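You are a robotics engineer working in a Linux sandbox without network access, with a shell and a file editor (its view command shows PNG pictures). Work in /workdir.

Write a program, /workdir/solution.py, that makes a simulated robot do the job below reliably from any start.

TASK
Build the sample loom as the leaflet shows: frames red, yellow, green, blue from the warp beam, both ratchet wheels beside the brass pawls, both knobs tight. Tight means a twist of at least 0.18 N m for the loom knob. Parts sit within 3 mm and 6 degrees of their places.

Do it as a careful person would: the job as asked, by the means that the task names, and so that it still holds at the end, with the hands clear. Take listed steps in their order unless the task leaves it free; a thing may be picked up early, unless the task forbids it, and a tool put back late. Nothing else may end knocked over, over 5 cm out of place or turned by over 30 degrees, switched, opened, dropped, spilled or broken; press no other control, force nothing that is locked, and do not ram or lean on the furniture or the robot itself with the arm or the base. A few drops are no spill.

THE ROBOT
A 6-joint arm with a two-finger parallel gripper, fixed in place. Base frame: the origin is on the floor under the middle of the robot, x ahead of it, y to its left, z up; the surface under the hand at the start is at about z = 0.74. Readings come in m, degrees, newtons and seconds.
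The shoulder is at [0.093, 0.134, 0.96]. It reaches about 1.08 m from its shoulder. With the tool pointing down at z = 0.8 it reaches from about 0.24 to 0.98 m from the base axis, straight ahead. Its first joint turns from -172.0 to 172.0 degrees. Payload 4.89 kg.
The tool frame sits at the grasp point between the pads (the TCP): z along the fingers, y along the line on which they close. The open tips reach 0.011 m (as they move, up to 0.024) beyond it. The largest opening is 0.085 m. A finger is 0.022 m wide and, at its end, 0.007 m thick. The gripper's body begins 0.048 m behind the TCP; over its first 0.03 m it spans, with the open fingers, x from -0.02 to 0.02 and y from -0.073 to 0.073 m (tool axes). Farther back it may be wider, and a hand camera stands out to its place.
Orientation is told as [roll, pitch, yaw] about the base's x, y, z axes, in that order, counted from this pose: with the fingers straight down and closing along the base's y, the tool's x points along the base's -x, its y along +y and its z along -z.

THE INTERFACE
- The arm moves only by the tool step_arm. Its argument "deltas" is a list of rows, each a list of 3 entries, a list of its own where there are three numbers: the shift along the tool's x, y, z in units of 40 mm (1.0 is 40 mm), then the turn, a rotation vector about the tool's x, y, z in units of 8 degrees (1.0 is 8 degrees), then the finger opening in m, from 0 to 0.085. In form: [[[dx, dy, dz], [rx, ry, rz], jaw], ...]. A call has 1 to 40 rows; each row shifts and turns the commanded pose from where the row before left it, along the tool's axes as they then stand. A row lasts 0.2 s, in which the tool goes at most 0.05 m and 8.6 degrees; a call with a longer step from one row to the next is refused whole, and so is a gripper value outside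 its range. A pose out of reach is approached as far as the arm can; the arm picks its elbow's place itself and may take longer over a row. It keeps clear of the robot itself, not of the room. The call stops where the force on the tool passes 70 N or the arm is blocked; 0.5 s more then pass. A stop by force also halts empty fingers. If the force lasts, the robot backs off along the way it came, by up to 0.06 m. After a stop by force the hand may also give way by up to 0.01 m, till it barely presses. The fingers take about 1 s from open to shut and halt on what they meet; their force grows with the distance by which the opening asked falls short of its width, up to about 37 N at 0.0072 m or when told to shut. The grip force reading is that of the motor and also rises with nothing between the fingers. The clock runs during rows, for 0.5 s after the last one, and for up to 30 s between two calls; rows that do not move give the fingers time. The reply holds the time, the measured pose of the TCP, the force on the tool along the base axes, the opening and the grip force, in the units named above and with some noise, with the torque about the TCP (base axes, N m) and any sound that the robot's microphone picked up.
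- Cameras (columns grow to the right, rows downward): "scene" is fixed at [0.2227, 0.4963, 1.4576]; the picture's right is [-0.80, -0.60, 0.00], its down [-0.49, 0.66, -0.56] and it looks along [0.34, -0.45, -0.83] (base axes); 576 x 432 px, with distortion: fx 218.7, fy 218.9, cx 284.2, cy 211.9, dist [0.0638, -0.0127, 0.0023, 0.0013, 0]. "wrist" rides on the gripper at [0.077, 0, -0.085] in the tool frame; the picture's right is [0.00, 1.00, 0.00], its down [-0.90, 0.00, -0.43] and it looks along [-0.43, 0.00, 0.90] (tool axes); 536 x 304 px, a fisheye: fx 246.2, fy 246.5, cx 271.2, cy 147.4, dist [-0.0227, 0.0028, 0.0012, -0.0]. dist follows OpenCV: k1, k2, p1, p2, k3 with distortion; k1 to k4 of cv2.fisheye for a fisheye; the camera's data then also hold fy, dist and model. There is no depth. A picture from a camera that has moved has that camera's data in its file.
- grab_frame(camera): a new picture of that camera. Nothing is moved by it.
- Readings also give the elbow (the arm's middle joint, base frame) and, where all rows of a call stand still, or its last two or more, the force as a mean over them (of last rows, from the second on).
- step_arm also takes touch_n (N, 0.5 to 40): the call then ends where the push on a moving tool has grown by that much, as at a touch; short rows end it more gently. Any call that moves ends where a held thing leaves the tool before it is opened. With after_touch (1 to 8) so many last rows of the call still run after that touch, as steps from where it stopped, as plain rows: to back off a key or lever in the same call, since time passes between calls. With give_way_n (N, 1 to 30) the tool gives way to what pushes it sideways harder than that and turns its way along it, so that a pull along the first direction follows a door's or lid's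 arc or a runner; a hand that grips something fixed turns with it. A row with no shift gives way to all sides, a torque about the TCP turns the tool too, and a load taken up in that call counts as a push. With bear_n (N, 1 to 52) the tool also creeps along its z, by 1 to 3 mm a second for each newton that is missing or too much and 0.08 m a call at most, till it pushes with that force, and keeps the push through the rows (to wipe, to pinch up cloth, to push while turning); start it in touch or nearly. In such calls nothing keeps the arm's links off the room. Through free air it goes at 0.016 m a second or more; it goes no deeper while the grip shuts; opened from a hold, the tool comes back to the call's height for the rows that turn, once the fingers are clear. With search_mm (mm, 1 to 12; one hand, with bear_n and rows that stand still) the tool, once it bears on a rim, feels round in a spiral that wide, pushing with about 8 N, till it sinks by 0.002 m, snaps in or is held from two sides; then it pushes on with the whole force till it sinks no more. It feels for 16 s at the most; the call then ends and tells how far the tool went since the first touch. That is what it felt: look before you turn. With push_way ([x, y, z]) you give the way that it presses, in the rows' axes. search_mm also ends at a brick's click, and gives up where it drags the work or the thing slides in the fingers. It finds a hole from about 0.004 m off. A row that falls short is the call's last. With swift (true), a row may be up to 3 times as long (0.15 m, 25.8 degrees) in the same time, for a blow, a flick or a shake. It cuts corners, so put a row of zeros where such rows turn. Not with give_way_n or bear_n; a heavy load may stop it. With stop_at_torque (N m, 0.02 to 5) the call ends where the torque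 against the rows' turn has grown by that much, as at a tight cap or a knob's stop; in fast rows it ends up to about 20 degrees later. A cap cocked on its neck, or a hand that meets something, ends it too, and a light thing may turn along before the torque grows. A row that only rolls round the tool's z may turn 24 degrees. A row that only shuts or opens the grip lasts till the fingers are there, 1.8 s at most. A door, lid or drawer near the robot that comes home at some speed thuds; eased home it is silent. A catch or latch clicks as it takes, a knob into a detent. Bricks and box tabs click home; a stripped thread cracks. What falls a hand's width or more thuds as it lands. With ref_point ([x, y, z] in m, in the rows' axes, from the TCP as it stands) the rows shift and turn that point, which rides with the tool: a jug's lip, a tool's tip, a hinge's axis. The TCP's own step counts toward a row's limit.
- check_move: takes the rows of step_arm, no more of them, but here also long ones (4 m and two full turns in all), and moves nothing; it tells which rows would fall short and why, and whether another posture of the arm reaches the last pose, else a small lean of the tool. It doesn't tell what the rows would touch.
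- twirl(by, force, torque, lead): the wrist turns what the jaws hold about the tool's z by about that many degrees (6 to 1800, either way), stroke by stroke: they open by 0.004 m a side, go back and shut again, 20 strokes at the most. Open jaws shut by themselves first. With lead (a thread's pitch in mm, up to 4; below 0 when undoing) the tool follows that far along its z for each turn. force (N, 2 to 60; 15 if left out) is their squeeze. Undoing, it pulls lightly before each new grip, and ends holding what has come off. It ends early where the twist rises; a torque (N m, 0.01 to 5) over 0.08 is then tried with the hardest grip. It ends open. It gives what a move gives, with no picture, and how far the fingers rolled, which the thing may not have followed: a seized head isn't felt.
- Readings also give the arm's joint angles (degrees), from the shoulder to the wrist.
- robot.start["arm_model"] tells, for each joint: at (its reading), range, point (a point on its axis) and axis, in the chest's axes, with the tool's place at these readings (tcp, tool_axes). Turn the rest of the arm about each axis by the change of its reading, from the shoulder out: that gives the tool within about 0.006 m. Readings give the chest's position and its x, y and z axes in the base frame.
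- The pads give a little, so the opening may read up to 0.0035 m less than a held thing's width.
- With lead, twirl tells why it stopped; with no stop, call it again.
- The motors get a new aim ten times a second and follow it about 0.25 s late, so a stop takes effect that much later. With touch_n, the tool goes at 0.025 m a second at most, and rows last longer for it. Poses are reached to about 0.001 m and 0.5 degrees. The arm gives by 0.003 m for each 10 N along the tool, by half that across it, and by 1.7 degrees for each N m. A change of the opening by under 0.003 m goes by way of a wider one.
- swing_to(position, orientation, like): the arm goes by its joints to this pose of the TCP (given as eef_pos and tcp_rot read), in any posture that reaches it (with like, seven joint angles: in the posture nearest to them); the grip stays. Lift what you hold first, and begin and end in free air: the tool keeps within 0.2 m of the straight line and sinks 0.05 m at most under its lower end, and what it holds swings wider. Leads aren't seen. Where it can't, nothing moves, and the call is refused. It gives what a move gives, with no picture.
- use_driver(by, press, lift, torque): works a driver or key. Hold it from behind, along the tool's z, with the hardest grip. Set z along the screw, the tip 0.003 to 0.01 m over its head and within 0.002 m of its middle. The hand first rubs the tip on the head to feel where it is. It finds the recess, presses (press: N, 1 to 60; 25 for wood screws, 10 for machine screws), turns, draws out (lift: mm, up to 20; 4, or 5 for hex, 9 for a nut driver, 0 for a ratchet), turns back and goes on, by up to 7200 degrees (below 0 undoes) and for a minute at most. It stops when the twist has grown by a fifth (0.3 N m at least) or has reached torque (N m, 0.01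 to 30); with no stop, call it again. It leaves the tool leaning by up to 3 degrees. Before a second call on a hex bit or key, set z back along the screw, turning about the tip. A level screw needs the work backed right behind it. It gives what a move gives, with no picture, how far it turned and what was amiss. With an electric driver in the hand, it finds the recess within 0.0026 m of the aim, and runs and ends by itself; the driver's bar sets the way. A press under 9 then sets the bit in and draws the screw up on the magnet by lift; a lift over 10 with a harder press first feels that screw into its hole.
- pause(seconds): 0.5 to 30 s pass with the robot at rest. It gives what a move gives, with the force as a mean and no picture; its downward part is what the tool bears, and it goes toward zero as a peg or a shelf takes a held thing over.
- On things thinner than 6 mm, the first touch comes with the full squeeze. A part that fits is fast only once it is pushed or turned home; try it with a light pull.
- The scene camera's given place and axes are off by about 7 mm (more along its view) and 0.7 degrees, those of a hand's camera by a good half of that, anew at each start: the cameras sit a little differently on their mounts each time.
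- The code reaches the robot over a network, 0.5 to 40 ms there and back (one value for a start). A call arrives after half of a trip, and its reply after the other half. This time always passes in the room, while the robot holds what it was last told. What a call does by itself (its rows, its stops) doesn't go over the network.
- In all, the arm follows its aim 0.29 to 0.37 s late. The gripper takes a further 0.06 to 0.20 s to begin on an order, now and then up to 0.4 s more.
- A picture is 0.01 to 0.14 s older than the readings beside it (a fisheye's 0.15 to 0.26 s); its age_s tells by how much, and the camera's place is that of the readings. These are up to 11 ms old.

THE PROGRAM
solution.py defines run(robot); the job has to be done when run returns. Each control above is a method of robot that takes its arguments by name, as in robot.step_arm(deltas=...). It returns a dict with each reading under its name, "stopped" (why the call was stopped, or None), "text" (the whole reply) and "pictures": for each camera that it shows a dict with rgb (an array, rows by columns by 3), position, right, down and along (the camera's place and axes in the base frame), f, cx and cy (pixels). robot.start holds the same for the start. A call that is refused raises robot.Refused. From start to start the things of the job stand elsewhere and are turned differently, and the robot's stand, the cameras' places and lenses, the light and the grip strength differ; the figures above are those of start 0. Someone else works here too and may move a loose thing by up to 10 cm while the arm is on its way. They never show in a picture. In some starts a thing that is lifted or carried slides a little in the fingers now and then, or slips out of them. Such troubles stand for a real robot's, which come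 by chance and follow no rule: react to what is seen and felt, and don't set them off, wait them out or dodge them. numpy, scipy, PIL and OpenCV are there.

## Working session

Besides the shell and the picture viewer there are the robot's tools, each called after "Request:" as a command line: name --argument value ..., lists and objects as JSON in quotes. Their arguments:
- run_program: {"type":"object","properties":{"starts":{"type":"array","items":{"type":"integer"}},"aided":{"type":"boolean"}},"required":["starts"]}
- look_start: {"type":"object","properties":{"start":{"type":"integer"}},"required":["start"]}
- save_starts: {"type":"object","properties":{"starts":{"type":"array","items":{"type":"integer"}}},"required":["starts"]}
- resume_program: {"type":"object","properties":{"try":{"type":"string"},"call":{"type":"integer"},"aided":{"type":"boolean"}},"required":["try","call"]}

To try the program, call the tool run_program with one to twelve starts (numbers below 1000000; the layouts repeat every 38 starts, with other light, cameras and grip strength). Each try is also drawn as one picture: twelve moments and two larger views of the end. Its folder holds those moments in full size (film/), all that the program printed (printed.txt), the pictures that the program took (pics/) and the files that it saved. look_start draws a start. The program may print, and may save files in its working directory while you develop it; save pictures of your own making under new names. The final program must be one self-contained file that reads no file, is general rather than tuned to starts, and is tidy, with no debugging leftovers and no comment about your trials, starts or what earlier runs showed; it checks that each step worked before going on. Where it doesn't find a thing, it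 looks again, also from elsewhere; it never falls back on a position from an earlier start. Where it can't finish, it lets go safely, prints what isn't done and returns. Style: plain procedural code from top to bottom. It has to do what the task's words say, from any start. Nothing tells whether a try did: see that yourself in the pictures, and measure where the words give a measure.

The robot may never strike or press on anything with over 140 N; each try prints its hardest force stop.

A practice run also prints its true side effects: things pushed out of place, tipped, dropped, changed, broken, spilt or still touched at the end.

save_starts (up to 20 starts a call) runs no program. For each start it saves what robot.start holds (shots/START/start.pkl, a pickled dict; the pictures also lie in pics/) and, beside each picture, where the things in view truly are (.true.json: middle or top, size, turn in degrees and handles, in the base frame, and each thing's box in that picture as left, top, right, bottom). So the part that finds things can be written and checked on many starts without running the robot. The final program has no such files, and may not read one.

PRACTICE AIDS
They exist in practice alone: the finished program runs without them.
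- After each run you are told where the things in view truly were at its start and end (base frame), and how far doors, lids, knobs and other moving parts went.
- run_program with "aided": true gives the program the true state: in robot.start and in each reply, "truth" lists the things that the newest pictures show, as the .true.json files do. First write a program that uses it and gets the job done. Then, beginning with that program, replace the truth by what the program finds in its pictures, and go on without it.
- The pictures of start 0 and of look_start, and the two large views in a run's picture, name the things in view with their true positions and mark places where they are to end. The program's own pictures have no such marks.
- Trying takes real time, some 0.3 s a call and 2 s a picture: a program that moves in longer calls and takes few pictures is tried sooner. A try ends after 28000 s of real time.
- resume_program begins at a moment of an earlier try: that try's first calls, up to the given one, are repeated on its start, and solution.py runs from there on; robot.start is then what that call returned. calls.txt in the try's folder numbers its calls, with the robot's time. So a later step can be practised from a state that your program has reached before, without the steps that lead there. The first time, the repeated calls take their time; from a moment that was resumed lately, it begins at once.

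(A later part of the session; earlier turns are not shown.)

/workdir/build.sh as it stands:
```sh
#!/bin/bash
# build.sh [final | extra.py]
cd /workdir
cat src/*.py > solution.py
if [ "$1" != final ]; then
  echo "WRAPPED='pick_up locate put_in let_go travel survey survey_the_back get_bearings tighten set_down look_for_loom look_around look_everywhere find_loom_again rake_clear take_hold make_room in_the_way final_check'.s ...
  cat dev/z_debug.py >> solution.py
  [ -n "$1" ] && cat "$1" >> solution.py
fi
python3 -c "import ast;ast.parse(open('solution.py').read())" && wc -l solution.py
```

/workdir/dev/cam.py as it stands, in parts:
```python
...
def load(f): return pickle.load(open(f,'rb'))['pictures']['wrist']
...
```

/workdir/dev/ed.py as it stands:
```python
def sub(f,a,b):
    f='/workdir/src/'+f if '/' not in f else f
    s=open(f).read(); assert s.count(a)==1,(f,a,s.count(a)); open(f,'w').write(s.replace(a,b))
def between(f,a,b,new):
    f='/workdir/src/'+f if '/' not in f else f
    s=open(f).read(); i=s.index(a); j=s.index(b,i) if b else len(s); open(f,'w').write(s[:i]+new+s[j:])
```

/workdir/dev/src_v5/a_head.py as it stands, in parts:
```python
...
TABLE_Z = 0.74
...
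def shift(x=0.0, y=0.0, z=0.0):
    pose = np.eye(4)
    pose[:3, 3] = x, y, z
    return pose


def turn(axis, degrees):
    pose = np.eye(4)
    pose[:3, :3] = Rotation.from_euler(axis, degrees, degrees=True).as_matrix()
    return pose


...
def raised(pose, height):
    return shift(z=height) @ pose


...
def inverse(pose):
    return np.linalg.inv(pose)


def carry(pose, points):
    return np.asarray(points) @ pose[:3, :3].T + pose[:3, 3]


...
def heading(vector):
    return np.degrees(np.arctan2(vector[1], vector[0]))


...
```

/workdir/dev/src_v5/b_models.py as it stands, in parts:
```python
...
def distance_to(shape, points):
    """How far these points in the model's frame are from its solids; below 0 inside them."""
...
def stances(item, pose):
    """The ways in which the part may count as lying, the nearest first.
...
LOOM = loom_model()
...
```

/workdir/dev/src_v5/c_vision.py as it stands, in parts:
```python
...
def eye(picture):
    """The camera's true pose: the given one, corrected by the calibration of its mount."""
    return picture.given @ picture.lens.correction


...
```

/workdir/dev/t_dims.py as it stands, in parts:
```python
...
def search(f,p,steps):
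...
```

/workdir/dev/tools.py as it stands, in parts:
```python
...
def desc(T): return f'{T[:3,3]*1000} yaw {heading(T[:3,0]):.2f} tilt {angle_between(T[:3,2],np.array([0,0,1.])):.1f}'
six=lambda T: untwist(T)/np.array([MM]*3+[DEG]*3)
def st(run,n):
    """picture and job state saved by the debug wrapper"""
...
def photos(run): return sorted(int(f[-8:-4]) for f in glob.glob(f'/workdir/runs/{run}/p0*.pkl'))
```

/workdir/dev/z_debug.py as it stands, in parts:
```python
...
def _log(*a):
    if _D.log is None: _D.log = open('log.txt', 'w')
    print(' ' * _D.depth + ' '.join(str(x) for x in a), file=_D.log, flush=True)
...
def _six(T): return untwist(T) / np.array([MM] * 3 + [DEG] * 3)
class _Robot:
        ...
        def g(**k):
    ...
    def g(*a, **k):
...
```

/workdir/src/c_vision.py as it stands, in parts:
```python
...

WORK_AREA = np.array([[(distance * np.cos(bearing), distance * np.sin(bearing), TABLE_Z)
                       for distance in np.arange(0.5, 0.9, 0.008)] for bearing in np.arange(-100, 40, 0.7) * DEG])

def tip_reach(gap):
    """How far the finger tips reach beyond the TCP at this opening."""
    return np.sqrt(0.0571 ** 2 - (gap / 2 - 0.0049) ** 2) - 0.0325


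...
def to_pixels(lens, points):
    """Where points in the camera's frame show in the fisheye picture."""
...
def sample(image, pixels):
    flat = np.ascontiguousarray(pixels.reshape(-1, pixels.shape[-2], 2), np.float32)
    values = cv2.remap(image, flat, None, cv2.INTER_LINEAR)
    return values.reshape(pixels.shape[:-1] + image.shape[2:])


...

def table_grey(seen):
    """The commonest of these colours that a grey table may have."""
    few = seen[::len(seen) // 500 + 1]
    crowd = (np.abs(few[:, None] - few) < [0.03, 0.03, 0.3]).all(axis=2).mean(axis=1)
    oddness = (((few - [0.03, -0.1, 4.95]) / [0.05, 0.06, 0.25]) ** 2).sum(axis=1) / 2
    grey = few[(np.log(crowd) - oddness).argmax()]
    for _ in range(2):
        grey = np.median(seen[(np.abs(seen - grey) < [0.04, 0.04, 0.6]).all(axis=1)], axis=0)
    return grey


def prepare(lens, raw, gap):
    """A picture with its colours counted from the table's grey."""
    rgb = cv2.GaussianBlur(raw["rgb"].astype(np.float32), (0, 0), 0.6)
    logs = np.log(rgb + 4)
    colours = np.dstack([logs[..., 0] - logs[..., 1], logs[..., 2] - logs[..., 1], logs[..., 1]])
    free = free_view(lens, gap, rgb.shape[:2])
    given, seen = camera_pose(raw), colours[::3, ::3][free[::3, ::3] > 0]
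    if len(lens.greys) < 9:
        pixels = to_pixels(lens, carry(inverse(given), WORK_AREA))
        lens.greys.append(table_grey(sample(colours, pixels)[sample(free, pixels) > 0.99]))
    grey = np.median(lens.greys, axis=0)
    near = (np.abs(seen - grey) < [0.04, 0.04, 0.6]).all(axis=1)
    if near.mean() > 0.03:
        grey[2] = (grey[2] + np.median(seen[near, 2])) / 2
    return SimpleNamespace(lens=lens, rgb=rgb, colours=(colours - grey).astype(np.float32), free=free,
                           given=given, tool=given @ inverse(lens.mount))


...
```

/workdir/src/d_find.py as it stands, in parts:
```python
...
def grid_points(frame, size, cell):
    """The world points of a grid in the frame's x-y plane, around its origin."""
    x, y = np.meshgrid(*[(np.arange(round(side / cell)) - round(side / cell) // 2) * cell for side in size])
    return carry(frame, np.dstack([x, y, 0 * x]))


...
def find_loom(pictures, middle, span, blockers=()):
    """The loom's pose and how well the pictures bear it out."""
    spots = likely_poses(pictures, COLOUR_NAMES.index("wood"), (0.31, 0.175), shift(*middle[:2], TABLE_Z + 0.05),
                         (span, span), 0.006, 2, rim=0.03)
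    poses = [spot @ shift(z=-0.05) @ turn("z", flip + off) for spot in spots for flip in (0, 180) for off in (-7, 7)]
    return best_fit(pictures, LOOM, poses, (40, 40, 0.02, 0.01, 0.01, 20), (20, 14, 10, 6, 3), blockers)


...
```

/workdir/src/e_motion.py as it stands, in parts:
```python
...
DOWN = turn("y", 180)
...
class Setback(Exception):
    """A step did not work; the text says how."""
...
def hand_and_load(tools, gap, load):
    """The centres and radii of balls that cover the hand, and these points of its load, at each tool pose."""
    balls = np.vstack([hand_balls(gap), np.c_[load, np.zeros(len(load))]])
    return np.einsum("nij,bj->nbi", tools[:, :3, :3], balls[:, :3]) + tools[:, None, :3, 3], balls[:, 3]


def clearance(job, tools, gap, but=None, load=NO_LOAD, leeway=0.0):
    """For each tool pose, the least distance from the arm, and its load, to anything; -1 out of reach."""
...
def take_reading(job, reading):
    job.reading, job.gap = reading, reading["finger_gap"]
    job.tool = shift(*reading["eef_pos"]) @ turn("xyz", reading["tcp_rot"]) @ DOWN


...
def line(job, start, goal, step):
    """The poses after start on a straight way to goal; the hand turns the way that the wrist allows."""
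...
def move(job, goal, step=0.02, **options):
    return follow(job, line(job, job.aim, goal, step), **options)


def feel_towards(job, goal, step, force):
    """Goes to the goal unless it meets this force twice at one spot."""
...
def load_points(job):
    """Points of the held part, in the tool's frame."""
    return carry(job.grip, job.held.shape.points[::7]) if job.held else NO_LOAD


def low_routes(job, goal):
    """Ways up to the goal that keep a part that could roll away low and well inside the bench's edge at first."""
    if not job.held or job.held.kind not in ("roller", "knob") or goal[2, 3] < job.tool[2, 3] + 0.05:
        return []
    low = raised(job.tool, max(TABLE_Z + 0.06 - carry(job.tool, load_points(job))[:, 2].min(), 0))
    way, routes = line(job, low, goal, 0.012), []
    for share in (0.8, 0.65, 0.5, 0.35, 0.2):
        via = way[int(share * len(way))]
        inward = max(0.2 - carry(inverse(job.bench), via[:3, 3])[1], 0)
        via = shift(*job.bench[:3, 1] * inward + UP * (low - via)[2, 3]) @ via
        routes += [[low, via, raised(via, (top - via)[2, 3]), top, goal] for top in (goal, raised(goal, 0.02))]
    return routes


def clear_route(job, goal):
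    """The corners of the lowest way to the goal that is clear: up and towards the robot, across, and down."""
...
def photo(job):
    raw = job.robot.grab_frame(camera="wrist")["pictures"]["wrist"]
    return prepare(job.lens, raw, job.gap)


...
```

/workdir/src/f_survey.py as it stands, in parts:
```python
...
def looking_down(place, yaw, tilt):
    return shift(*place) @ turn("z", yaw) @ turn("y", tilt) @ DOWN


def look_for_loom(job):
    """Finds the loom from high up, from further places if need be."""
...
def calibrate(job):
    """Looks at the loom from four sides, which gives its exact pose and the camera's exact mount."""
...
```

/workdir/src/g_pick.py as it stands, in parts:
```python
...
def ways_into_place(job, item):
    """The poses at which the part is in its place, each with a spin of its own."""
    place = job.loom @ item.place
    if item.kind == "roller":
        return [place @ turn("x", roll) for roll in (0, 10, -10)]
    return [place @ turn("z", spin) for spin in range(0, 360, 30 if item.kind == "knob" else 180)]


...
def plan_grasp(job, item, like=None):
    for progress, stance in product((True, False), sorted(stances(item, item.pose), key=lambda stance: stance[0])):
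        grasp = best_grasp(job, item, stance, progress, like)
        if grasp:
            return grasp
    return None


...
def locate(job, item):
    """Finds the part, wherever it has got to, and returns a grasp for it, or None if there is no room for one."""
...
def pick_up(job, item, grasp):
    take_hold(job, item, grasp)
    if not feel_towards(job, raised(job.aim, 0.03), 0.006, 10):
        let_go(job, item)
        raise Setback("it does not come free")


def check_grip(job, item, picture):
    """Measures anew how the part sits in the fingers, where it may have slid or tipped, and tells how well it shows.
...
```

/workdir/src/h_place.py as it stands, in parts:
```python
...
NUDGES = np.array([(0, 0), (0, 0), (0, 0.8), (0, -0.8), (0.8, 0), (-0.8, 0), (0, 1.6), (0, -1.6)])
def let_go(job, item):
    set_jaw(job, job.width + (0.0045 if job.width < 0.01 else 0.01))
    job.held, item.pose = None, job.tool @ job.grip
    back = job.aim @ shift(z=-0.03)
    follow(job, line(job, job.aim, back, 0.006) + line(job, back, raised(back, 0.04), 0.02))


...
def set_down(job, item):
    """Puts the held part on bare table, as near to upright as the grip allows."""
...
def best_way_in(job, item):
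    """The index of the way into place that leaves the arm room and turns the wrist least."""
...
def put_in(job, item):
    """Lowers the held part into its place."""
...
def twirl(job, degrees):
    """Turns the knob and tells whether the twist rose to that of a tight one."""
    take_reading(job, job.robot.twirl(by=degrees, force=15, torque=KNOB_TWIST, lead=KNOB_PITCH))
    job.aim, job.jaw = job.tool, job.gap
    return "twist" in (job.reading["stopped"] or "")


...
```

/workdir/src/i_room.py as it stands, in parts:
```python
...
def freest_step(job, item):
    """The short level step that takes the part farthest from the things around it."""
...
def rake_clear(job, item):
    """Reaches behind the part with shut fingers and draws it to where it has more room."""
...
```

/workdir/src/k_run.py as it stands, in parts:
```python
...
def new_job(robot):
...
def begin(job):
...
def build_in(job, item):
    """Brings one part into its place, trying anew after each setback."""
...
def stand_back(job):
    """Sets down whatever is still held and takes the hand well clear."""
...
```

View /tmp/a.png

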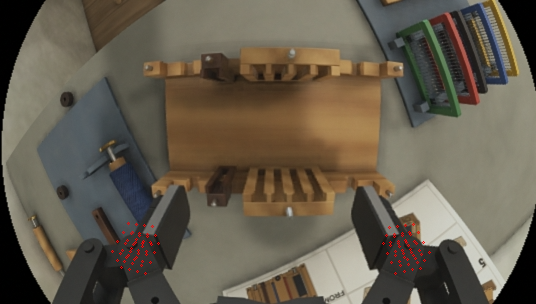

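```bash
cd /workdir; cat > /tmp/e5.py <<'E'
exec(open('/workdir/dev/ed.py').read())
between('c_vision.py','WORK_AREA =','def tip_reach(','')
between('c_vision.py','def table_grey(','    for _ in range(2):','''def table_grey(seen, fingers):
    """The commonest of these colours that a grey table may have; the fingers' colour tells the camera's tint."""
    few, usual = seen[::25], np.r_[fingers[:2] + [0.01, -0.07], 4.95]
    crowd = (np.abs(few[:, None] - few) < [0.03, 0.03, 0.3]).all(axis=2).mean(axis=1)
    oddness = (((few - usual) / [0.03, 0.04, 0.25]) ** 2).sum(axis=1) / 2
    grey = few[(np.log(crowd) - oddness).argmax()]
''')
sub('c_vision.py','''        pixels = to_pixels(lens, carry(inverse(given), WORK_AREA))
        lens.greys.append(table_grey(sample(colours, pixels)[sample(free, pixels) > 0.99]))
''','''        fingers = [(x, side * (gap / 2 + y), z) for side in (1, -1) for x in (0, 0.005, 0.01)
                   for y in np.linspace(0.006, 0.018, 4) for z in np.linspace(-0.035, -0.018, 4)]
        fingers = sample(colours, to_pixels(lens, carry(inverse(lens.mount), fingers)))
        lens.greys.append(table_grey(seen, np.median(fingers, axis=0)))
''')
E
python3 /tmp/e5.py; cat > /tmp/t.py <<'E'
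exec(open('/workdir/dev/tools.py').read())
import os
seen=set()
for run in sorted(glob.glob('/workdir/runs/02[13]_*')+glob.glob('/workdir/runs/01[789]_*'),reverse=True):
    run=os.path.basename(run); ns=photos(run)
    if len(ns)<5 or run[4:] in seen: continue
    seen.add(run[4:]); fin=np.median(st(run,ns[-1])[1].lens.greys,0); out=[]
    for n in ns[:9]:
        d=pickle.load(open(f'/workdir/runs/{run}/p{n:04d}.pkl','rb')); d['lens'].greys=[]; p=prepare(d['lens'],d['raw'],d['gap']); out.append(d['lens'].greys[0])
        if n==ns[0]: pose,q=find_loom([p],p.tool[:3,3],1.5)
    out=np.array(out); T=st(run,ns[-1])[1].loom
    print(run,'first',out[0]-fin,'median',np.median(out,0)-fin,'off',(np.abs(out-np.median(out,0))>[.03,.03,.3]).any(1).sum(),f'q {q:.2f}',desc(pose) if T is None else six(inverse(T)@pose)[[0,1,5]])
E
export OMP_NUM_THREADS=1; python3 /tmp/t.py
```

```text
023_start57 first [-0.  0.  0.] median [-0. -0. -0.] off 0 q 0.70 [ 2.61 -1.78 -0.18]
023_start55 first [-0. -0.  0.] median [-0. -0. -0.] off 0 q 0.66 [-4.27 -4.68  0.59]
023_start54 first [-0.12  0.1   0.57] median [-0.12  0.1   0.56] off 0 q 0.46 [ 439.44 -640.51  740.  ] yaw 116.55 tilt 0.0
023_start49 first [ 0.   -0.01 -0.01] median [ 0. -0. -0.] off 1 q 0.69 [-7.05  4.13 -0.38]
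023_start48 first [ 0. -0.  0.] median [-0.  0.  0.] off 0 q 0.69 [-0.03  0.39 -0.19]
023_start47 first [ 0. -0. -0.] median [0. 0. 0.] off 0 q 0.67 [0.23 2.11 0.25]
023_start43 first [-0. -0.  0.] median [0. 0. 0.] off 0 q 0.58 [-0.29 -3.25 -0.13]
023_start41 first [-0.   -0.   -0.12] median [-0.  0.  0.] off 0 q 0.65 [-0.35 -2.95 -0.05]
023_start39 first [ 0.   -0.    0.04] median [ 0. -0. -0.] off 0 q 0.59 [-2.76  0.97 -0.07]
023_start11 first [-0.  -0.  -0.1] median [ 0. -0. -0.] off 0 q 0.63 [2.09 2.11 0.31]
021_start4 first [ 0.   -0.01 -0.03] median [-0.    0.    0.01] off 0 q 0.51 [-2.04 -1.13 -0.13]
021_start3 first [-0.   -0.01  0.01] median [-0.   -0.    0.01] off 0 q 0.71 [ 1.32 -1.99 -0.09]
021_start18 first [-0.   -0.    0.01] median [-0. -0. -0.] off 0 q 0.51 [ 2.68 -3.61  0.08]
021_start16 first [-0.   -0.    0.03] median [-0. -0. -0.] off 0 q 0.64 [1.83 2.1  0.05]
021_start15 first [ 0.   -0.   -0.05] median [ 0.  0. -0.] off 0 q 0.75 [-1.57  4.27  0.08]
021_start14 first [-0.   -0.   -0.01] median [-0.   -0.   -0.01] off 0 q 0.54 [ 1.54  0.59 -0.01]
021_start13 first [-0.   -0.   -0.14] median [ 0.    0.   -0.01] off 0 q 0.69 [-1.73 -2.68 -0.23]
021_start12 first [-0.   -0.    0.04] median [-0. -0. -0.] off 0 q 0.13 [ 54.58  34.36 122.63]
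021_start1 first [-0.    0.    0.01] median [-0.  0.  0.] off 0 q 0.66 [ 6.68 -6.16  0.26]
019_start6 first [-0.   -0.   -0.06] median [ 0.   -0.   -0.01] off 0 q 0.71 [ 1.53 -2.94 -0.3 ]
019_start2 first [ 0.   -0.   -0.06] median [ 0.   -0.   -0.01] off 0 q 0.76 [-0.46  1.37  0.27]
019_start17 first [ 0.   -0.01 -0.07] median [ 0.   -0.   -0.01] off 0 q 0.71 [ 0.73  0.8  -0.03]
018_start8 first [-0.    0.   -0.04] median [-0. -0. -0.] off 0 q 0.67 [ 4.36 -3.16 -0.02]
018_start10 first [ 0.   -0.01  0.03] median [ 0. -0.  0.] off 0 q 0.70 [ 5.71  2.79 -0.33]
017_start9 first [ 0.   -0.   -0.01] median [ 0.   -0.   -0.01] off 0 q 0.71 [-0.32 -5.8  -0.13]
017_start5 first [-0. -0.  0.] median [-0.   -0.   -0.01] off 0 q 0.60 [-3.84  1.55 -0.26]
017_start19 first [-0.01  0.   -0.01] median [ 0. -0. -0.] off 0 q 0.70 [2.48 2.18 0.16]
017_start0 first [ 0.   -0.   -0.19] median [ 0.    0.   -0.01] off 0 q 0.76 [-0.12  2.    0.31]
```

```bash
cd /workdir; python3 - <<'E'
exec(open('/workdir/dev/ed.py').read())
between('f_survey.py','def look_for_loom(','def calibrate(','''def look_for_loom(job):
    """Finds the loom from high up, from further places if need be."""
    fits = []
    for bearing in (-25, -45, -5):
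        place = carry(turn("z", bearing), (0.53, 0, 1.12))
        move(job, looking_down(place, bearing, 10), 0.04)
        fits.append(find_loom([photo(job)], place, 1.5))
        if fits[-1][1] > 0.4:
            break
    pose, quality = max(fits, key=lambda result: result[1])
    if quality < 0.25:
        raise Setback("the loom is not to be seen")
    return pose


''')
E
cat > dev/x9.py <<'E'
def knob_trials(job, rng):
    global NUDGES
    board, knob = job.parts[10], job.parts[11]
    build_in(job, board); end = job.reading['time'] + 560
    for size in (0.9, 1.3, 1.7, 1.1, 2.1, 1.5, 0.5, 1.9, 1.3, 2.5, 1.1, 1.7):
        if job.reading['time'] > end: break
        try:
            if not job.held:
                grasp = locate(job, knob)
                if grasp is None: break
                pick_up(job, knob, grasp)
                if not grasp.direct: set_down(job, knob); continue
            a = rng.uniform(0, 6.28); NUDGES = np.array([(size * np.cos(a), size * np.sin(a)), (0, 0), (0, 0)])
            _log('=== trial', size, NUDGES[0]); put_in(job, knob)
            _log('=== down', _six(inverse(job.loom @ knob.place) @ job.tool @ job.grip)); photo(job)
            job.held = None; twirl(job, 240); photo(job); z = job.tool[2, 3]; set_jaw(job, 0)
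            free = feel_towards(job, raised(job.aim, 0.016), 0.0012, 5)
            _log('=== free', free, job.gap)
            if not free:
                take_reading(job, job.robot.twirl(by=-600, force=15, lead=-1)); job.aim = job.tool; set_jaw(job, 0)
                if not feel_towards(job, raised(job.aim, 0.016), 0.0012, 5): _log('=== STUCK'); let_go(job, knob); break
            if job.gap > 0.02: job.held = knob; check_grip(job, knob, photo(job))
            else: knob.pose, knob.strayed_to = None, job.tool[:3, 3]
        except Setback as e: _log('=== setback', e)
def dev_run(robot):
    global plan_grasp
    job = new_job(robot); begin(job); rng = np.random.default_rng(int(job.lens.focal[0] * 1000))
    near = lambda x, y: np.linalg.norm(job.loom[:2, 3] - (x, y)) < 0.008
    if near(0.453, -0.457) or near(0.439, -0.642):
        build_in(job, job.parts[0])
        if near(0.453, -0.457) and abs(job.lens.focal[0] - F57) > 1e-3:
            locate(job, job.parts[1]); rake_clear(job, job.parts[1])
        for i in (1, 10, 11): build_in(job, job.parts[i])
    else:
        knob_trials(job, rng)
    stand_back(job)
E
python3 - <<'E' >> dev/x9.py
import pickle
print('F57 =',pickle.load(open('/workdir/runs/023_start57/end.pkl','rb'))['lens'].focal[0])
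E
./build.sh dev/x9.py; export OMP_NUM_THREADS=1; python3 - <<'E'
exec(open('/workdir/dev/tools.py').read())
p,job=st('023_start57',71); it=job.by['take-up roller']
t=time.time(); g=plan_grasp(job,it); print(time.time()-t, g and (six(inverse(stances(it,it.pose)[0][1])@g.tool@DOWN),g.opening,g.direct))
def travel(job,goal): print('travel',desc(goal),six(goal@DOWN),len(clear_route(job,goal))); raise SystemExit
set_jaw=lambda j,o: setattr(j,'jaw',0)
print(freest_step(job,it)); t=time.time()
try: rake_clear(job,it)
except SystemExit: print(time.time()-t, desc(it.pose))
for run,n,name in (('023_start49',362,'second knob'),('023_start43',311,'first knob')):
    p,job=st(run,n); it=job.by[name]; job.held=it; job.tool=job.aim=raised(job.tool,0.03); job.width=0.0273
    goal=raised(ways_into_place(job,it)[best_way_in(job,it)]@inverse(job.grip),0.036); t=time.time()
    print(run,[carry(inverse(job.bench),c[:3,3]).round(3).tolist() for c in [job.tool]+clear_route(job,goal)],time.time()-t)
E
```

```text
1808 solution.py
27.80482268333435 (array([-25.56,   7.89,  17.73, -23.84, -15.76,   3.35]), np.float64(0.035), True)
[0.04 0.03 0.  ]Traceback (most recent call last):
  File "<stdin>", line 7, in <module>
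  File "<string>", line 1563, in rake_clear
Setback: there is no room to take it
```

```bash
cd /workdir; python3 - <<'E'
exec(open('/workdir/dev/ed.py').read())
between('i_room.py','    marks = carry(','    room = np.min([clearance(job, tools @','''    marks = carry(item.pose, grid_points(np.eye(4), item.shape.high - item.shape.low + 0.006, 0.005).reshape(-1, 3))
''')
between('i_room.py','    marks = carry(','    room = np.min([clearance(job, tools @','''    top = carry(item.pose, item.shape.points)[:, 2].max()
    tips = np.vstack([grid_points(shift(*item.pose[:2, 3], max(top - depth, TABLE_Z + 0.004)), (0.2, 0.2), 0.003).reshape(-1, 3)
                      for depth in (0.006, 0.016)])
    away = [distance_to(item.shape, carry(inverse(item.pose), tips + share * step)) for share in (0, 0.15, 0.3, 0.45)]
    tips = tips[(away[0] > 0.008) & (np.min(away, axis=0) < 0)]
    leans = [turn("z", heading(step) + yaw) @ turn("xy", lean) @ DOWN @ shift(z=-tip_reach(0))
             for yaw in range(0, 360, 90) for lean in ((0, 0), (25, 0), (-25, 0), (0, 25), (0, -25))]
    tools = np.array([shift(*tip) @ lean for tip in tips[::len(tips) // 300 + 1] for lean in leans]).reshape(-1, 4, 4)
''')
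between('i_room.py','    centres, radii = hand_and_load(shift(*0.4','    set_jaw(job, 0)','''    if not (room > 0.0015).any():
        raise Setback("there is no room to take it")
    tool = tools[(np.minimum(room, 0.004) - 0.01 * np.linalg.norm(tools[:, :3, 3] - item.pose[:3, 3], axis=1) + (room > 0.0015)).argmax()]
''')
E
cat src/i_room.py | sed -n 26,60p; export OMP_NUM_THREADS=1; cat > /tmp/t.py <<'E'
exec(open('/workdir/dev/tools.py').read())
import re,os
class Done(Exception): pass
def travel(job,goal): print('  travel',six(goal@shift(z=.06+tip_reach(0))@DOWN),len(clear_route(job,goal))); raise Done
set_jaw=lambda j,o: setattr(j,'jaw',0)
for run in sorted(glob.glob('/workdir/runs/02[23]_*')):
    seen=set(); n=None
    for l in open(run+'/log.txt'):
        m=re.search(r'#(\d+) photo',l)
        if m: n=int(m.group(1))
        m=re.search(r'> drag_clear (.*)',l)
        if m and m.group(1) not in seen:
            seen.add(m.group(1)); p,job=st(os.path.basename(run),n); it=job.by[m.group(1)]; t=time.time()
            if it.pose is None: continue
            print(run[-11:],it.name,n,desc(it.pose),freest_step(job,it)*1000)
            try: rake_clear(job,it)
            except Done: print('  ',round(time.time()-t),'s')
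            except Setback as e: print('  ',e)
for run,n,name in (('023_start49',362,'second knob'),('023_start43',311,'first knob'),('023_start43',None,'warp beam'),('023_start49',None,'take-up roller')):
    n=n or int(re.search(r'> pick_up '+name+r'.*?#(\d+) photo\s*\n\s*grip q',open(f'/workdir/runs/{run}/log.txt').read(),re.S).group(1))
    p,job=st(run,n); it=job.by[name]; job.held=it; job.tool=job.aim=raised(job.tool,0.03); job.width=2*it.half[1]
    goal=raised(ways_into_place(job,it)[best_way_in(job,it)]@inverse(job.grip),max(it.drop + 0.03, LOOM.high[2] + 0.02 + it.half[2] - it.place[2, 3])); t=time.time()
    print(run,name,[carry(inverse(job.bench),c[:3,3]).round(3).tolist() for c in [job.tool]+clear_route(job,goal)],round(time.time()-t,1))
E
python3 /tmp/t.py
```

```text
def rake_clear(job, item):
    """Reaches behind the part with shut fingers and draws it to where it has more room."""
    step, job.bumps = freest_step(job, item), []
    top = carry(item.pose, item.shape.points)[:, 2].max()
    tips = np.vstack([grid_points(shift(*item.pose[:2, 3], max(top - depth, TABLE_Z + 0.004)), (0.2, 0.2), 0.003).reshape(-1, 3)
                      for depth in (0.006, 0.016)])
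    away = [distance_to(item.shape, carry(inverse(item.pose), tips + share * step)) for share in (0, 0.15, 0.3, 0.45)]
    tips = tips[(away[0] > 0.008) & (np.min(away, axis=0) < 0)]
    leans = [turn("z", heading(step) + yaw) @ turn("xy", lean) @ DOWN @ shift(z=-tip_reach(0))
             for yaw in range(0, 360, 90) for lean in ((0, 0), (25, 0), (-25, 0), (0, 25), (0, -25))]
    tools = np.array([shift(*tip) @ lean for tip in tips[::len(tips) // 300 + 1] for lean in leans]).reshape(-1, 4, 4)
    room = np.min([clearance(job, tools @ shift(z=-back), 0) for back in (0, 0.02, 0.06)]
                  + [clearance(job, shift(*share * step) @ tools, 0, item) for share in (0.5, 1)], axis=0)
    if not (room > 0.0015).any():
        raise Setback("there is no room to take it")
    tool = tools[(np.minimum(room, 0.004) - 0.01 * np.linalg.norm(tools[:, :3, 3] - item.pose[:3, 3], axis=1) + (room > 0.0015)).argmax()]
    set_jaw(job, 0)
    travel(job, tool @ shift(z=-0.06))
    item.pose, item.strayed_to = None, item.pose[:3, 3] + step
    if not feel_towards(job, tool, 0.002, 3.5):
        move(job, job.tool @ shift(z=-0.002))
    move(job, shift(*step) @ job.aim, 0.002, touch_n=8)
    move(job, shift(*-0.1 * step) @ job.aim @ shift(z=-0.06))


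def make_room(job, item):
    """Takes away what keeps the hand from the part, or else draws the part out."""
    other = in_the_way(job, item)
    grasp = other and locate(job, other)
    if grasp:
        pick_up(job, other, grasp)
    else:
        rake_clear(job, item)


022_start10 yellow heddle frame 123 [ 750.89 -364.01  762.45] yaw -55.61 tilt 58.4 [ 25.  -43.3   0. ]
  travel [ 780.89 -388.01  770.99   32.57    8.73 -146.91] 1
   4 s
022_start10 reed 633 [ 778.55 -318.87  766.15] yaw -117.65 tilt 56.4 [38.3  32.14  0.  ]
  travel [ 796.55 -288.87  771.53    8.72  -23.97   39.35] 1
   3 s
022_start10 reed rail 813 [692.96   5.27 748.68] yaw -135.41 tilt 0.7 [38.3  32.14  0.  ]
  travel [620.96 -66.73 751.72  13.18  28.27 127.5 ] 1
   2 s
022_start10 back cross beam 1428 [ 670.89 -288.96  747.8 ] yaw -55.56 tilt 0.0 [-8.68 49.24  0.  ]
  travel [ 727.89 -375.96  750.88    3.22  -36.84 -166.17] 1
   7 s
022_start16 reed rail 1204 [ 322.55 -430.75  738.42] yaw -134.84 tilt 38.1 [25.  43.3  0. ]
  travel [ 253.55 -502.75  745.81    8.73   32.57  146.91] 1
   1 s
/022_start2 second knob 645 [ 382.18 -476.61  761.67] yaw -122.72 tilt 90.0 [50.  0.  0.]
  travel [ 352.18 -476.61  759.3    19.61   19.61   88.44] 1
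   1 s
/022_start7 back cross beam 1003 [ 667.62 -158.68  756.45] yaw -135.08 tilt 0.1 [-38.3   32.14   0.  ]
  travel [ 748.62 -116.68  759.64   11.07   30.42  137.22] 1
   8 s
/022_start8 reed rail 3127 [591.31 -98.58 743.91] yaw -134.43 tilt 82.7 [38.3  32.14  0.  ]
  travel [ 519.31 -170.58  755.13   13.18   28.27  127.5 ] 1
   2 s
023_start57 take-up roller 56 [   3.77 -916.61  757.41] yaw -57.11 tilt 1.9 [38.3  32.14  0.  ]
  travel [ -68.23 -862.61  769.39  -30.42  -11.07 -137.22] 1
   5 s
023_start49 second knob [[0.27, 0.046, 0.067], [0.27, 0.046, 0.22], [0.033, 0.228, 0.22], [0.033, 0.228, 0.195]] 0.8
023_start43 first knob [[0.267, 0.112, 0.065], [0.267, 0.112, 0.22], [-0.027, 0.143, 0.22], [-0.027, 0.143, 0.194]] 0.8
023_start43 warp beam [[0.231, 0.231, 0.075], [0.231, 0.231, 0.18], [0.089, 0.171, 0.19], [0.089, 0.171, 0.19]] 0.5
023_start49 take-up roller [[0.5, 0.304, 0.059], [0.485, 0.284, 0.22], [-0.098, 0.177, 0.22], [-0.1, 0.202, 0.185]] 0.9
```

```bash
cd /workdir; export OMP_NUM_THREADS=1; cat > /tmp/t.py <<'E'
exec(open('/workdir/dev/tools.py').read())
import re,os
for run,n,name in (('023_start49',362,'second knob'),('023_start43',311,'first knob'),('023_start43',None,'warp beam'),('023_start49',None,'take-up roller')):
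    n=n or int(re.search(r'> pick_up '+name+r'.*?#(\d+) photo\s*\n\s*grip q',open(f'/workdir/runs/{run}/log.txt').read(),re.S).group(1))
    p,job=st(run,n); it=job.by[name]; job.held=it; job.tool=job.aim=raised(job.tool,0.03); job.width=2*it.half[1]
    goal=raised(ways_into_place(job,it)[best_way_in(job,it)]@inverse(job.grip),max(it.drop + 0.03, LOOM.high[2] + 0.02 + it.half[2] - it.place[2, 3])); t=time.time()
    print(run,name,[carry(inverse(job.bench),c[:3,3]).round(3).tolist() for c in [job.tool]+clear_route(job,goal)],round(time.time()-t,1))
    if 'v' in sys.argv:
      for route in low_routes(job,goal)[1::2]:
        print('   ',[round(1000*clearance(job,line(job,a,b,0.012),job.width,load=load_points(job)).min()) for a,b in zip([job.tool]+route,route)],carry(inverse(job.bench),route[1][:3,3]))
E
python3 /tmp/t.py v
```

```text
023_start49 second knob [[0.27, 0.046, 0.067], [0.27, 0.046, 0.22], [0.033, 0.228, 0.22], [0.033, 0.228, 0.195]] 0.7
    [49, -18, -18, 50, 30] [0.08 0.2  0.09]
    [49, -11, -4, 50, 30] [0.11 0.2  0.09]
    [49, -11, -8, 50, 30] [0.15 0.2  0.09]
    [49, -5, -5, 50, 30] [0.18 0.2  0.09]
    [49, 10, 17, 50, 30] [0.22 0.2  0.09]
023_start43 first knob [[0.267, 0.112, 0.065], [0.267, 0.112, 0.22], [-0.027, 0.143, 0.22], [-0.027, 0.143, 0.194]] 0.7
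    [49, -17, -19, 50, 30] [0.03 0.2  0.09]
    [49, -17, -13, 50, 30] [0.07 0.2  0.09]
    [49, -12, 0, 50, 30] [0.11 0.2  0.09]
    [49, -12, -8, 50, 30] [0.16 0.2  0.09]
    [49, -1, 9, 50, 30] [0.2  0.2  0.09]
023_start43 warp beam [[0.231, 0.231, 0.075], [0.231, 0.231, 0.18], [0.089, 0.171, 0.19], [0.089, 0.171, 0.19]] 0.4
    [26, -8, -1, 50, 50] [0.11 0.2  0.09]
    [26, -6, 6, 50, 50] [0.13 0.2  0.09]
    [26, -4, 4, 50, 50] [0.16 0.2  0.09]
    [26, -4, 2, 50, 50] [0.18 0.21 0.09]
    [26, 4, 5, 50, 50] [0.2  0.22 0.09]
023_start49 take-up roller [[0.5, 0.304, 0.059], [0.485, 0.284, 0.22], [-0.098, 0.177, 0.22], [-0.1, 0.202, 0.185]] 0.9
    [39, -21, -10, 49, 50] [0.02 0.22 0.09]
    [39, -14, -13, 45, 50] [0.11 0.24 0.09]
    [39, 11, 11, 45, 50] [0.19 0.25 0.09]
    [39, 26, 50, 45, 50] [0.28 0.27 0.09]
    [39, 26, 43, 45, 50] [0.37 0.28 0.09]
```

```bash
cd /workdir; python3 - <<'E'
exec(open('/workdir/dev/ed.py').read())
sub('e_motion.py','(0.8, 0.65, 0.5, 0.35, 0.2)','(0.75, 0.55, 0.35, 0.15, 0)')
sub('e_motion.py','TABLE_Z + 0.06 - carry','TABLE_Z + 0.07 - carry')
E
export OMP_NUM_THREADS=1; python3 /tmp/t.py; ./build.sh dev/x9.py
```

```text
023_start49 second knob [[0.27, 0.046, 0.067], [0.27, 0.046, 0.099], [0.261, 0.2, 0.099], [0.261, 0.2, 0.215], [0.033, 0.228, 0.215], [0.033, 0.228, 0.195]] 0.5
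023_start43 first knob [[0.267, 0.112, 0.065], [0.267, 0.112, 0.098], [0.256, 0.2, 0.098], [0.256, 0.2, 0.214], [-0.027, 0.143, 0.214], [-0.027, 0.143, 0.194]] 0.5
023_start43 warp beam [[0.231, 0.231, 0.075], [0.231, 0.231, 0.103], [0.223, 0.228, 0.103], [0.223, 0.228, 0.19], [0.089, 0.171, 0.19], [0.089, 0.171, 0.19]] 0.3
023_start49 take-up roller [[0.5, 0.304, 0.059], [0.5, 0.304, 0.1], [0.281, 0.267, 0.1], [0.281, 0.267, 0.205], [-0.1, 0.202, 0.205], [-0.1, 0.202, 0.185]] 0.4
1807 solution.py
```

Request:
run_program --starts '[57,19,54,43,0,2,6,9]' --aided true

```text
start 57: the program ran to its end; ended at 502 s after 150 calls; force stops 0; side effects: none; picture: runs/024_start57/film.png
truly, at the start (base frame, m): loom frame middle [0.453, -0.457, 0.808], turned -161.0 degrees; red heddle frame middle [0.658, -0.282, 0.793], turned -135.0 degrees; yellow heddle frame middle [0.752, -0.189, 0.793], turned -135.0 degrees; green heddle frame middle [0.627, -0.313, 0.793], turned -135.0 degrees; blue heddle frame middle [0.721, -0.22, 0.793], turned -135.0 degrees; reed middle [0.689, -0.251, 0.785], turned -135.0 degrees; warp beam middle [0.285, -0.623, 0.773], turned -134.0 degrees; take-up roller middle [0.003, -0.918, 0.755], turned 35.0 degrees; cross beam middle [0.605, -0.166, 0.758], turned -45.0 degrees; cross beam middle [0.562, -0.124, 0.758], turned -45.0 degrees; reed rail middle [0.25, -0.766, 0.757], turned -140.0 degrees; castle board middle [0.164, -0.852, 0.753], turned 127.0 degrees; loom knob middle [0.086, -0.524, 0.749], turned 117.0 degrees; loom knob middle [0.1, -0.705, 0.758], turned 129.0 degrees; beam board middle [0.186, -0.664, 0.76], turned -134.0 degrees
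truly, at the end (base frame, m): loom frame middle [0.453, -0.457, 0.808], turned -161.0 degrees; red heddle frame middle [0.658, -0.282, 0.793], turned -135.0 degrees; yellow heddle frame middle [0.752, -0.189, 0.793], turned -135.0 degrees; green heddle frame middle [0.627, -0.313, 0.793], turned -135.0 degrees; blue heddle frame middle [0.721, -0.22, 0.793], turned -135.0 degrees; reed middle [0.689, -0.251, 0.785], turned -135.0 degrees; warp beam middle [0.547, -0.426, 0.785], turned -161.0 degrees; take-up roller middle [0.355, -0.49, 0.785], turned 19.0 degrees; cross beam middle [0.605, -0.166, 0.758], turned -45.0 degrees; cross beam middle [0.562, -0.124, 0.758], turned -45.0 degrees; reed rail middle [0.25, -0.766, 0.757], turned -140.0 degrees; castle board middle [0.467, -0.455, 0.864], turned -161.0 degrees; loom knob middle [0.086, -0.524, 0.749], turned 117.0 degrees; loom knob middle [0.491, -0.524, 0.879], turned -44.0 degrees
castle board: it is no longer where it was

start 19: the program ran to its end; ended at 455 s after 131 calls; force stops 0; side effects: none; picture: runs/024_start19/film.png
truly, at the start (base frame, m): loom frame middle [0.453, -0.457, 0.808], turned -161.0 degrees; red heddle frame middle [0.658, -0.282, 0.793], turned -135.0 degrees; yellow heddle frame middle [0.752, -0.189, 0.793], turned -135.0 degrees; green heddle frame middle [0.627, -0.313, 0.793], turned -135.0 degrees; blue heddle frame middle [0.721, -0.22, 0.793], turned -135.0 degrees; reed middle [0.689, -0.251, 0.785], turned -135.0 degrees; warp beam middle [0.285, -0.623, 0.773], turned -134.0 degrees; take-up roller middle [0.003, -0.918, 0.755], turned 35.0 degrees; cross beam middle [0.605, -0.166, 0.758], turned -45.0 degrees; cross beam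 middle [0.562, -0.124, 0.758], turned -45.0 degrees; reed rail middle [0.25, -0.766, 0.757], turned -140.0 degrees; castle board middle [0.164, -0.852, 0.753], turned 127.0 degrees; loom knob middle [0.086, -0.524, 0.749], turned 117.0 degrees; loom knob middle [0.1, -0.705, 0.758], turned 129.0 degrees; shaft board middle [0.64, -0.202, 0.756], turned -135.0 degrees
truly, at the end (base frame, m): loom frame middle [0.453, -0.457, 0.808], turned -161.0 degrees; red heddle frame middle [0.658, -0.282, 0.793], turned -135.0 degrees; yellow heddle frame middle [0.752, -0.189, 0.793], turned -135.0 degrees; green heddle frame middle [0.627, -0.313, 0.793], turned -135.0 degrees; blue heddle frame middle [0.721, -0.22, 0.793], turned -135.0 degrees; reed middle [0.689, -0.251, 0.785], turned -135.0 degrees; warp beam middle [0.548, -0.426, 0.785], turned -161.0 degrees; take-up roller middle [0.355, -0.49, 0.785], turned 18.0 degrees; cross beam middle [0.605, -0.166, 0.758], turned -45.0 degrees; cross beam middle [0.562, -0.124, 0.758], turned -45.0 degrees; reed rail middle [0.25, -0.766, 0.757], turned -140.0 degrees; castle board middle [0.468, -0.455, 0.864], turned -162.0 degrees; loom knob middle [0.086, -0.524, 0.749], turned 117.0 degrees; loom knob middle [0.491, -0.524, 0.879], turned -29.0 degrees

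start 54: the program ran to its end; ended at 550 s after 160 calls; force stops 0; side effects: none; picture: runs/024_start54/film.png
truly, at the start (base frame, m): loom frame middle [0.439, -0.642, 0.808], turned 116.0 degrees; red heddle frame middle [0.672, -0.445, 0.793], turned -138.0 degrees; yellow heddle frame middle [0.771, -0.357, 0.793], turned -138.0 degrees; green heddle frame middle [0.639, -0.474, 0.793], turned -138.0 degrees; blue heddle frame middle [0.738, -0.387, 0.793], turned -138.0 degrees; reed middle [0.705, -0.416, 0.785], turned -138.0 degrees; warp beam middle [0.299, -0.777, 0.773], turned -132.0 degrees; take-up roller middle [0.107, -0.979, 0.768], turned -39.0 degrees; cross beam middle [0.625, -0.326, 0.758], turned -48.0 degrees; cross beam middle [0.585, -0.282, 0.758], turned -48.0 degrees; reed rail middle [0.215, -0.874, 0.757], turned -132.0 degrees; castle board middle [0.17, -0.982, 0.754], turned -160.0 degrees; loom knob middle [0.104, -0.722, 0.758], turned -94.0 degrees; loom knob middle [0.056, -0.77, 0.758], turned -72.0 degrees; beam board middle [0.201, -0.822, 0.76], turned -132.0 degrees
truly, at the end (base frame, m): loom frame middle [0.439, -0.642, 0.808], turned 116.0 degrees; red heddle frame middle [0.672, -0.445, 0.793], turned -138.0 degrees; yellow heddle frame middle [0.771, -0.357, 0.793], turned -138.0 degrees; green heddle frame middle [0.639, -0.474, 0.793], turned -138.0 degrees; blue heddle frame middle [0.738, -0.387, 0.793], turned -138.0 degrees; reed middle [0.705, -0.416, 0.785], turned -138.0 degrees; warp beam middle [0.483, -0.732, 0.785], turned 116.0 degrees; take-up roller middle [0.394, -0.549, 0.785], turned -64.0 degrees; cross beam middle [0.625, -0.326, 0.758], turned -48.0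 degrees; cross beam middle [0.585, -0.282, 0.758], turned -48.0 degrees; reed rail middle [0.215, -0.874, 0.757], turned -132.0 degrees; castle board middle [0.443, -0.657, 0.864], turned -63.0 degrees; loom knob middle [0.104, -0.722, 0.758], turned -94.0 degrees; loom knob middle [0.378, -0.689, 0.879], turned -160.0 degrees

start 43: the program ran to its end; ended at 670 s after 206 calls; force stops 0; side effects: none; picture: runs/024_start43/film.png
truly, at the start (base frame, m): loom frame middle [0.535, -0.399, 0.808], turned 15.0 degrees; red heddle frame middle [0.764, -0.247, 0.793], turned -135.0 degrees; yellow heddle frame middle [0.858, -0.153, 0.793], turned -135.0 degrees; green heddle frame middle [0.733, -0.278, 0.793], turned -135.0 degrees; blue heddle frame middle [0.827, -0.185, 0.793], turned -135.0 degrees; reed middle [0.795, -0.216, 0.785], turned -135.0 degrees; warp beam middle [0.387, -0.579, 0.773], turned -134.0 degrees; take-up roller middle [0.228, -0.771, 0.769], turned -145.0 degrees; cross beam middle [0.711, -0.131, 0.758], turned -45.0 degrees; cross beam middle [0.641, -0.07, 0.758], turned 103.0 degrees; reed rail middle [0.3, -0.673, 0.757], turned -134.0 degrees; castle board middle [0.178, -0.771, 0.752], turned 150.0 degrees; loom knob middle [0.272, -0.513, 0.758], turned -143.0 degrees; loom knob middle [0.085, -0.602, 0.752], turned 160.0 degrees; shaft board middle [0.746, -0.166, 0.756], turned -135.0 degrees
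truly, at the end (base frame, m): loom frame middle [0.532, -0.397, 0.808], turned 16.0 degrees; red heddle frame middle [0.764, -0.247, 0.793], turned -135.0 degrees; yellow heddle frame middle [0.858, -0.153, 0.793], turned -135.0 degrees; green heddle frame middle [0.733, -0.278, 0.793], turned -135.0 degrees; blue heddle frame middle [0.827, -0.185, 0.793], turned -135.0 degrees; reed middle [0.795, -0.216, 0.785], turned -135.0 degrees; warp beam middle [0.387, -0.579, 0.773], turned -134.0 degrees; take-up roller middle [0.288, -0.769, 0.763], turned 6.0 degrees; cross beam middle [0.711, -0.131, 0.758], turned -45.0 degrees; cross beam middle [0.641, -0.07, 0.758], turned 103.0 degrees; reed rail middle [0.301, -0.672, 0.757], turned -134.0 degrees; castle board middle [0.517, -0.398, 0.864], turned -164.0 degrees; loom knob middle [0.518, -0.226, 0.749], turned -75.0 degrees; loom knob middle [0.085, -0.602, 0.752], turned 160.0 degrees

start 0: the program ran to its end; ended at 746 s after 248 calls; force stops 0; side effects: none; picture: runs/024_start0/film.png
truly, at the start (base frame, m): loom frame middle [0.486, -0.298, 0.808], turned -73.0 degrees; red heddle frame middle [0.726, -0.153, 0.793], turned -127.0 degrees; yellow heddle frame middle [0.806, -0.048, 0.793], turned -127.0 degrees; green heddle frame middle [0.699, -0.188, 0.793], turned -127.0 degrees; blue heddle frame middle [0.779, -0.083, 0.793], turned -127.0 degrees; reed middle [0.752, -0.118, 0.785], turned -127.0 degrees; warp beam middle [0.36, -0.486, 0.773], turned -133.0 degrees; take-up roller middle [0.168, -0.559, 0.763], turned 88.0 degrees; cross beam middle [0.657, -0.045, 0.758], turned -37.0 degrees; cross beam middle [0.609, -0.009, 0.758], turned -37.0 degrees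; reed rail middle [0.263, -0.548, 0.757], turned 38.0 degrees; castle board middle [0.227, -0.685, 0.753], turned 41.0 degrees; loom knob middle [0.185, -0.326, 0.749], turned 16.0 degrees; loom knob middle [0.072, -0.455, 0.749], turned -55.0 degrees; shaft board middle [0.697, -0.075, 0.756], turned -127.0 degrees
truly, at the end (base frame, m): loom frame middle [0.486, -0.297, 0.808], turned -73.0 degrees; red heddle frame middle [0.726, -0.153, 0.793], turned -127.0 degrees; yellow heddle frame middle [0.806, -0.048, 0.793], turned -127.0 degrees; green heddle frame middle [0.699, -0.188, 0.793], turned -127.0 degrees; blue heddle frame middle [0.779, -0.083, 0.793], turned -127.0 degrees; reed middle [0.752, -0.118, 0.785], turned -127.0 degrees; warp beam middle [0.36, -0.486, 0.773], turned -133.0 degrees; take-up roller middle [0.168, -0.559, 0.763], turned 88.0 degrees; cross beam middle [0.657, -0.045, 0.758], turned -37.0 degrees; cross beam middle [0.609, -0.009, 0.758], turned -37.0 degrees; reed rail middle [0.263, -0.548, 0.757], turned 38.0 degrees; castle board middle [0.484, -0.283, 0.864], turned 108.0 degrees; loom knob middle [0.185, -0.326, 0.749], turned 16.0 degrees; loom knob middle [0.351, -0.351, 0.749], turned -165.0 degrees

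start 2: the program ran to its end; ended at 643 s after 205 calls; force stops 0; side effects: none; picture: runs/024_start2/film.png
truly, at the start (base frame, m): loom frame middle [0.636, -0.27, 0.808], turned 130.0 degrees; red heddle frame middle [0.83, -0.173, 0.793], turned -136.0 degrees; yellow heddle frame middle [0.925, -0.081, 0.793], turned -136.0 degrees; green heddle frame middle [0.799, -0.203, 0.793], turned -136.0 degrees; blue heddle frame middle [0.894, -0.112, 0.793], turned -136.0 degrees; reed middle [0.862, -0.142, 0.785], turned -136.0 degrees; warp beam middle [0.499, -0.472, 0.762], turned -52.0 degrees; take-up roller middle [0.182, -0.635, 0.754], turned 46.0 degrees; cross beam middle [0.779, -0.056, 0.758], turned -46.0 degrees; cross beam middle [0.714, -0.022, 0.758], turned 132.0 degrees; reed rail middle [0.357, -0.628, 0.757], turned -138.0 degrees; castle board middle [0.311, -0.709, 0.755], turned -162.0 degrees; loom knob middle [0.426, -0.41, 0.749], turned 111.0 degrees; loom knob middle [0.228, -0.484, 0.758], turned -55.0 degrees; shaft board middle [0.813, -0.092, 0.756], turned -136.0 degrees
truly, at the end (base frame, m): loom frame middle [0.635, -0.27, 0.808], turned 129.0 degrees; red heddle frame middle [0.83, -0.173, 0.793], turned -136.0 degrees; yellow heddle frame middle [0.925, -0.081, 0.793], turned -136.0 degrees; green heddle frame middle [0.799, -0.203, 0.793], turned -136.0 degrees; blue heddle frame middle [0.894, -0.112, 0.793], turned -136.0 degrees; reed middle [0.862, -0.142, 0.785], turned -136.0 degrees; warp beam middle [0.499, -0.472, 0.762], turned -52.0 degrees; take-up roller middle [0.182, -0.635, 0.754], turned 46.0 degrees; cross beam middle [0.779, -0.056, 0.758], turned -46.0 degrees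; cross beam middle [0.714, -0.022, 0.758], turned 132.0 degrees; reed rail middle [0.357, -0.628, 0.757], turned -138.0 degrees; castle board middle [0.644, -0.283, 0.864], turned -51.0 degrees; loom knob middle [0.426, -0.41, 0.749], turned 111.0 degrees; loom knob middle [0.445, -0.311, 0.749], turned -135.0 degrees

start 6: the program ran to its end; ended at 752 s after 252 calls; force stops 0; side effects: none; picture: runs/024_start6/film.png
truly, at the start (base frame, m): loom frame middle [0.458, -0.317, 0.808], turned -155.0 degrees; red heddle frame middle [0.729, -0.212, 0.793], turned -135.0 degrees; yellow heddle frame middle [0.822, -0.118, 0.793], turned -135.0 degrees; green heddle frame middle [0.698, -0.243, 0.793], turned -135.0 degrees; blue heddle frame middle [0.791, -0.149, 0.793], turned -135.0 degrees; reed middle [0.76, -0.18, 0.785], turned -135.0 degrees; warp beam middle [0.35, -0.533, 0.773], turned -134.0 degrees; take-up roller middle [0.183, -0.706, 0.766], turned -159.0 degrees; cross beam middle [0.675, -0.096, 0.758], turned -45.0 degrees; cross beam middle [0.633, -0.053, 0.758], turned -45.0 degrees; reed rail middle [0.262, -0.626, 0.757], turned -134.0 degrees; castle board middle [0.152, -0.725, 0.746], turned 48.0 degrees; loom knob middle [0.222, -0.454, 0.758], turned -23.0 degrees; loom knob middle [0.084, -0.538, 0.758], turned 32.0 degrees; beam board middle [0.251, -0.573, 0.76], turned -134.0 degrees
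truly, at the end (base frame, m): loom frame middle [0.457, -0.318, 0.808], turned -155.0 degrees; red heddle frame middle [0.729, -0.212, 0.793], turned -135.0 degrees; yellow heddle frame middle [0.822, -0.118, 0.793], turned -135.0 degrees; green heddle frame middle [0.698, -0.243, 0.793], turned -135.0 degrees; blue heddle frame middle [0.791, -0.149, 0.793], turned -135.0 degrees; reed middle [0.76, -0.18, 0.785], turned -135.0 degrees; warp beam middle [0.35, -0.533, 0.773], turned -134.0 degrees; take-up roller middle [0.246, -0.682, 0.764], turned 26.0 degrees; cross beam middle [0.675, -0.096, 0.758], turned -45.0 degrees; cross beam middle [0.633, -0.053, 0.758], turned -45.0 degrees; reed rail middle [0.267, -0.622, 0.757], turned -139.0 degrees; castle board middle [0.472, -0.313, 0.864], turned 26.0 degrees; loom knob middle [0.222, -0.454, 0.758], turned -23.0 degrees; loom knob middle [0.024, -0.617, 0.749], turned 165.0 degrees

start 9: the program ran to its end; ended at 787 s after 251 calls; force stops 0; side effects: none; picture: runs/024_start9/film.png
truly, at the start (base frame, m): loom frame middle [0.504, -0.361, 0.808], turned 117.0 degrees; red heddle frame middle [0.747, -0.174, 0.793], turned -130.0 degrees; yellow heddle frame middle [0.832, -0.073, 0.793], turned -130.0 degrees; green heddle frame middle [0.718, -0.208, 0.793], turned -130.0 degrees; blue heddle frame middle [0.804, -0.107, 0.793], turned -130.0 degrees; reed middle [0.775, -0.141, 0.785], turned -130.0 degrees; warp beam middle [0.393, -0.509, 0.773], turned -135.0 degrees; take-up roller middle [0.297, -0.574, 0.763], turned 71.0 degrees; cross beam middle [0.684, -0.063, 0.758], turned -40.0 degrees; cross beam middle [0.624, -0.049, 0.758], turned -52.0 degrees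; reed rail middle [0.098, -0.67, 0.748], turned -130.0 degrees; castle board middle [0.228, -0.661, 0.755], turned 48.0 degrees; loom knob middle [0.219, -0.427, 0.758], turned 109.0 degrees; loom knob middle [0.12, -0.534, 0.758], turned 135.0 degrees; beam board middle [0.293, -0.548, 0.76], turned -135.0 degrees
truly, at the end (base frame, m): loom frame middle [0.498, -0.359, 0.808], turned 114.0 degrees; red heddle frame middle [0.747, -0.174, 0.793], turned -130.0 degrees; yellow heddle frame middle [0.832, -0.073, 0.793], turned -130.0 degrees; green heddle frame middle [0.718, -0.208, 0.793], turned -130.0 degrees; blue heddle frame middle [0.804, -0.107, 0.793], turned -130.0 degrees; reed middle [0.775, -0.141, 0.785], turned -130.0 degrees; warp beam middle [0.393, -0.509, 0.773], turned -135.0 degrees; take-up roller middle [0.297, -0.574, 0.763], turned 71.0 degrees; cross beam middle [0.684, -0.063, 0.758], turned -40.0 degrees; cross beam middle [0.624, -0.049, 0.758], turned -52.0 degrees; reed rail middle [0.098, -0.67, 0.748], turned -130.0 degrees; castle board middle [0.503, -0.373, 0.864], turned 114.0 degrees; loom knob middle [0.563, -0.175, 0.749], turned 105.0 degrees; loom knob middle [0.12, -0.534, 0.758], turned 135.0 degrees; beam board middle [0.293, -0.548, 0.76], turned -135.0 degrees
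```

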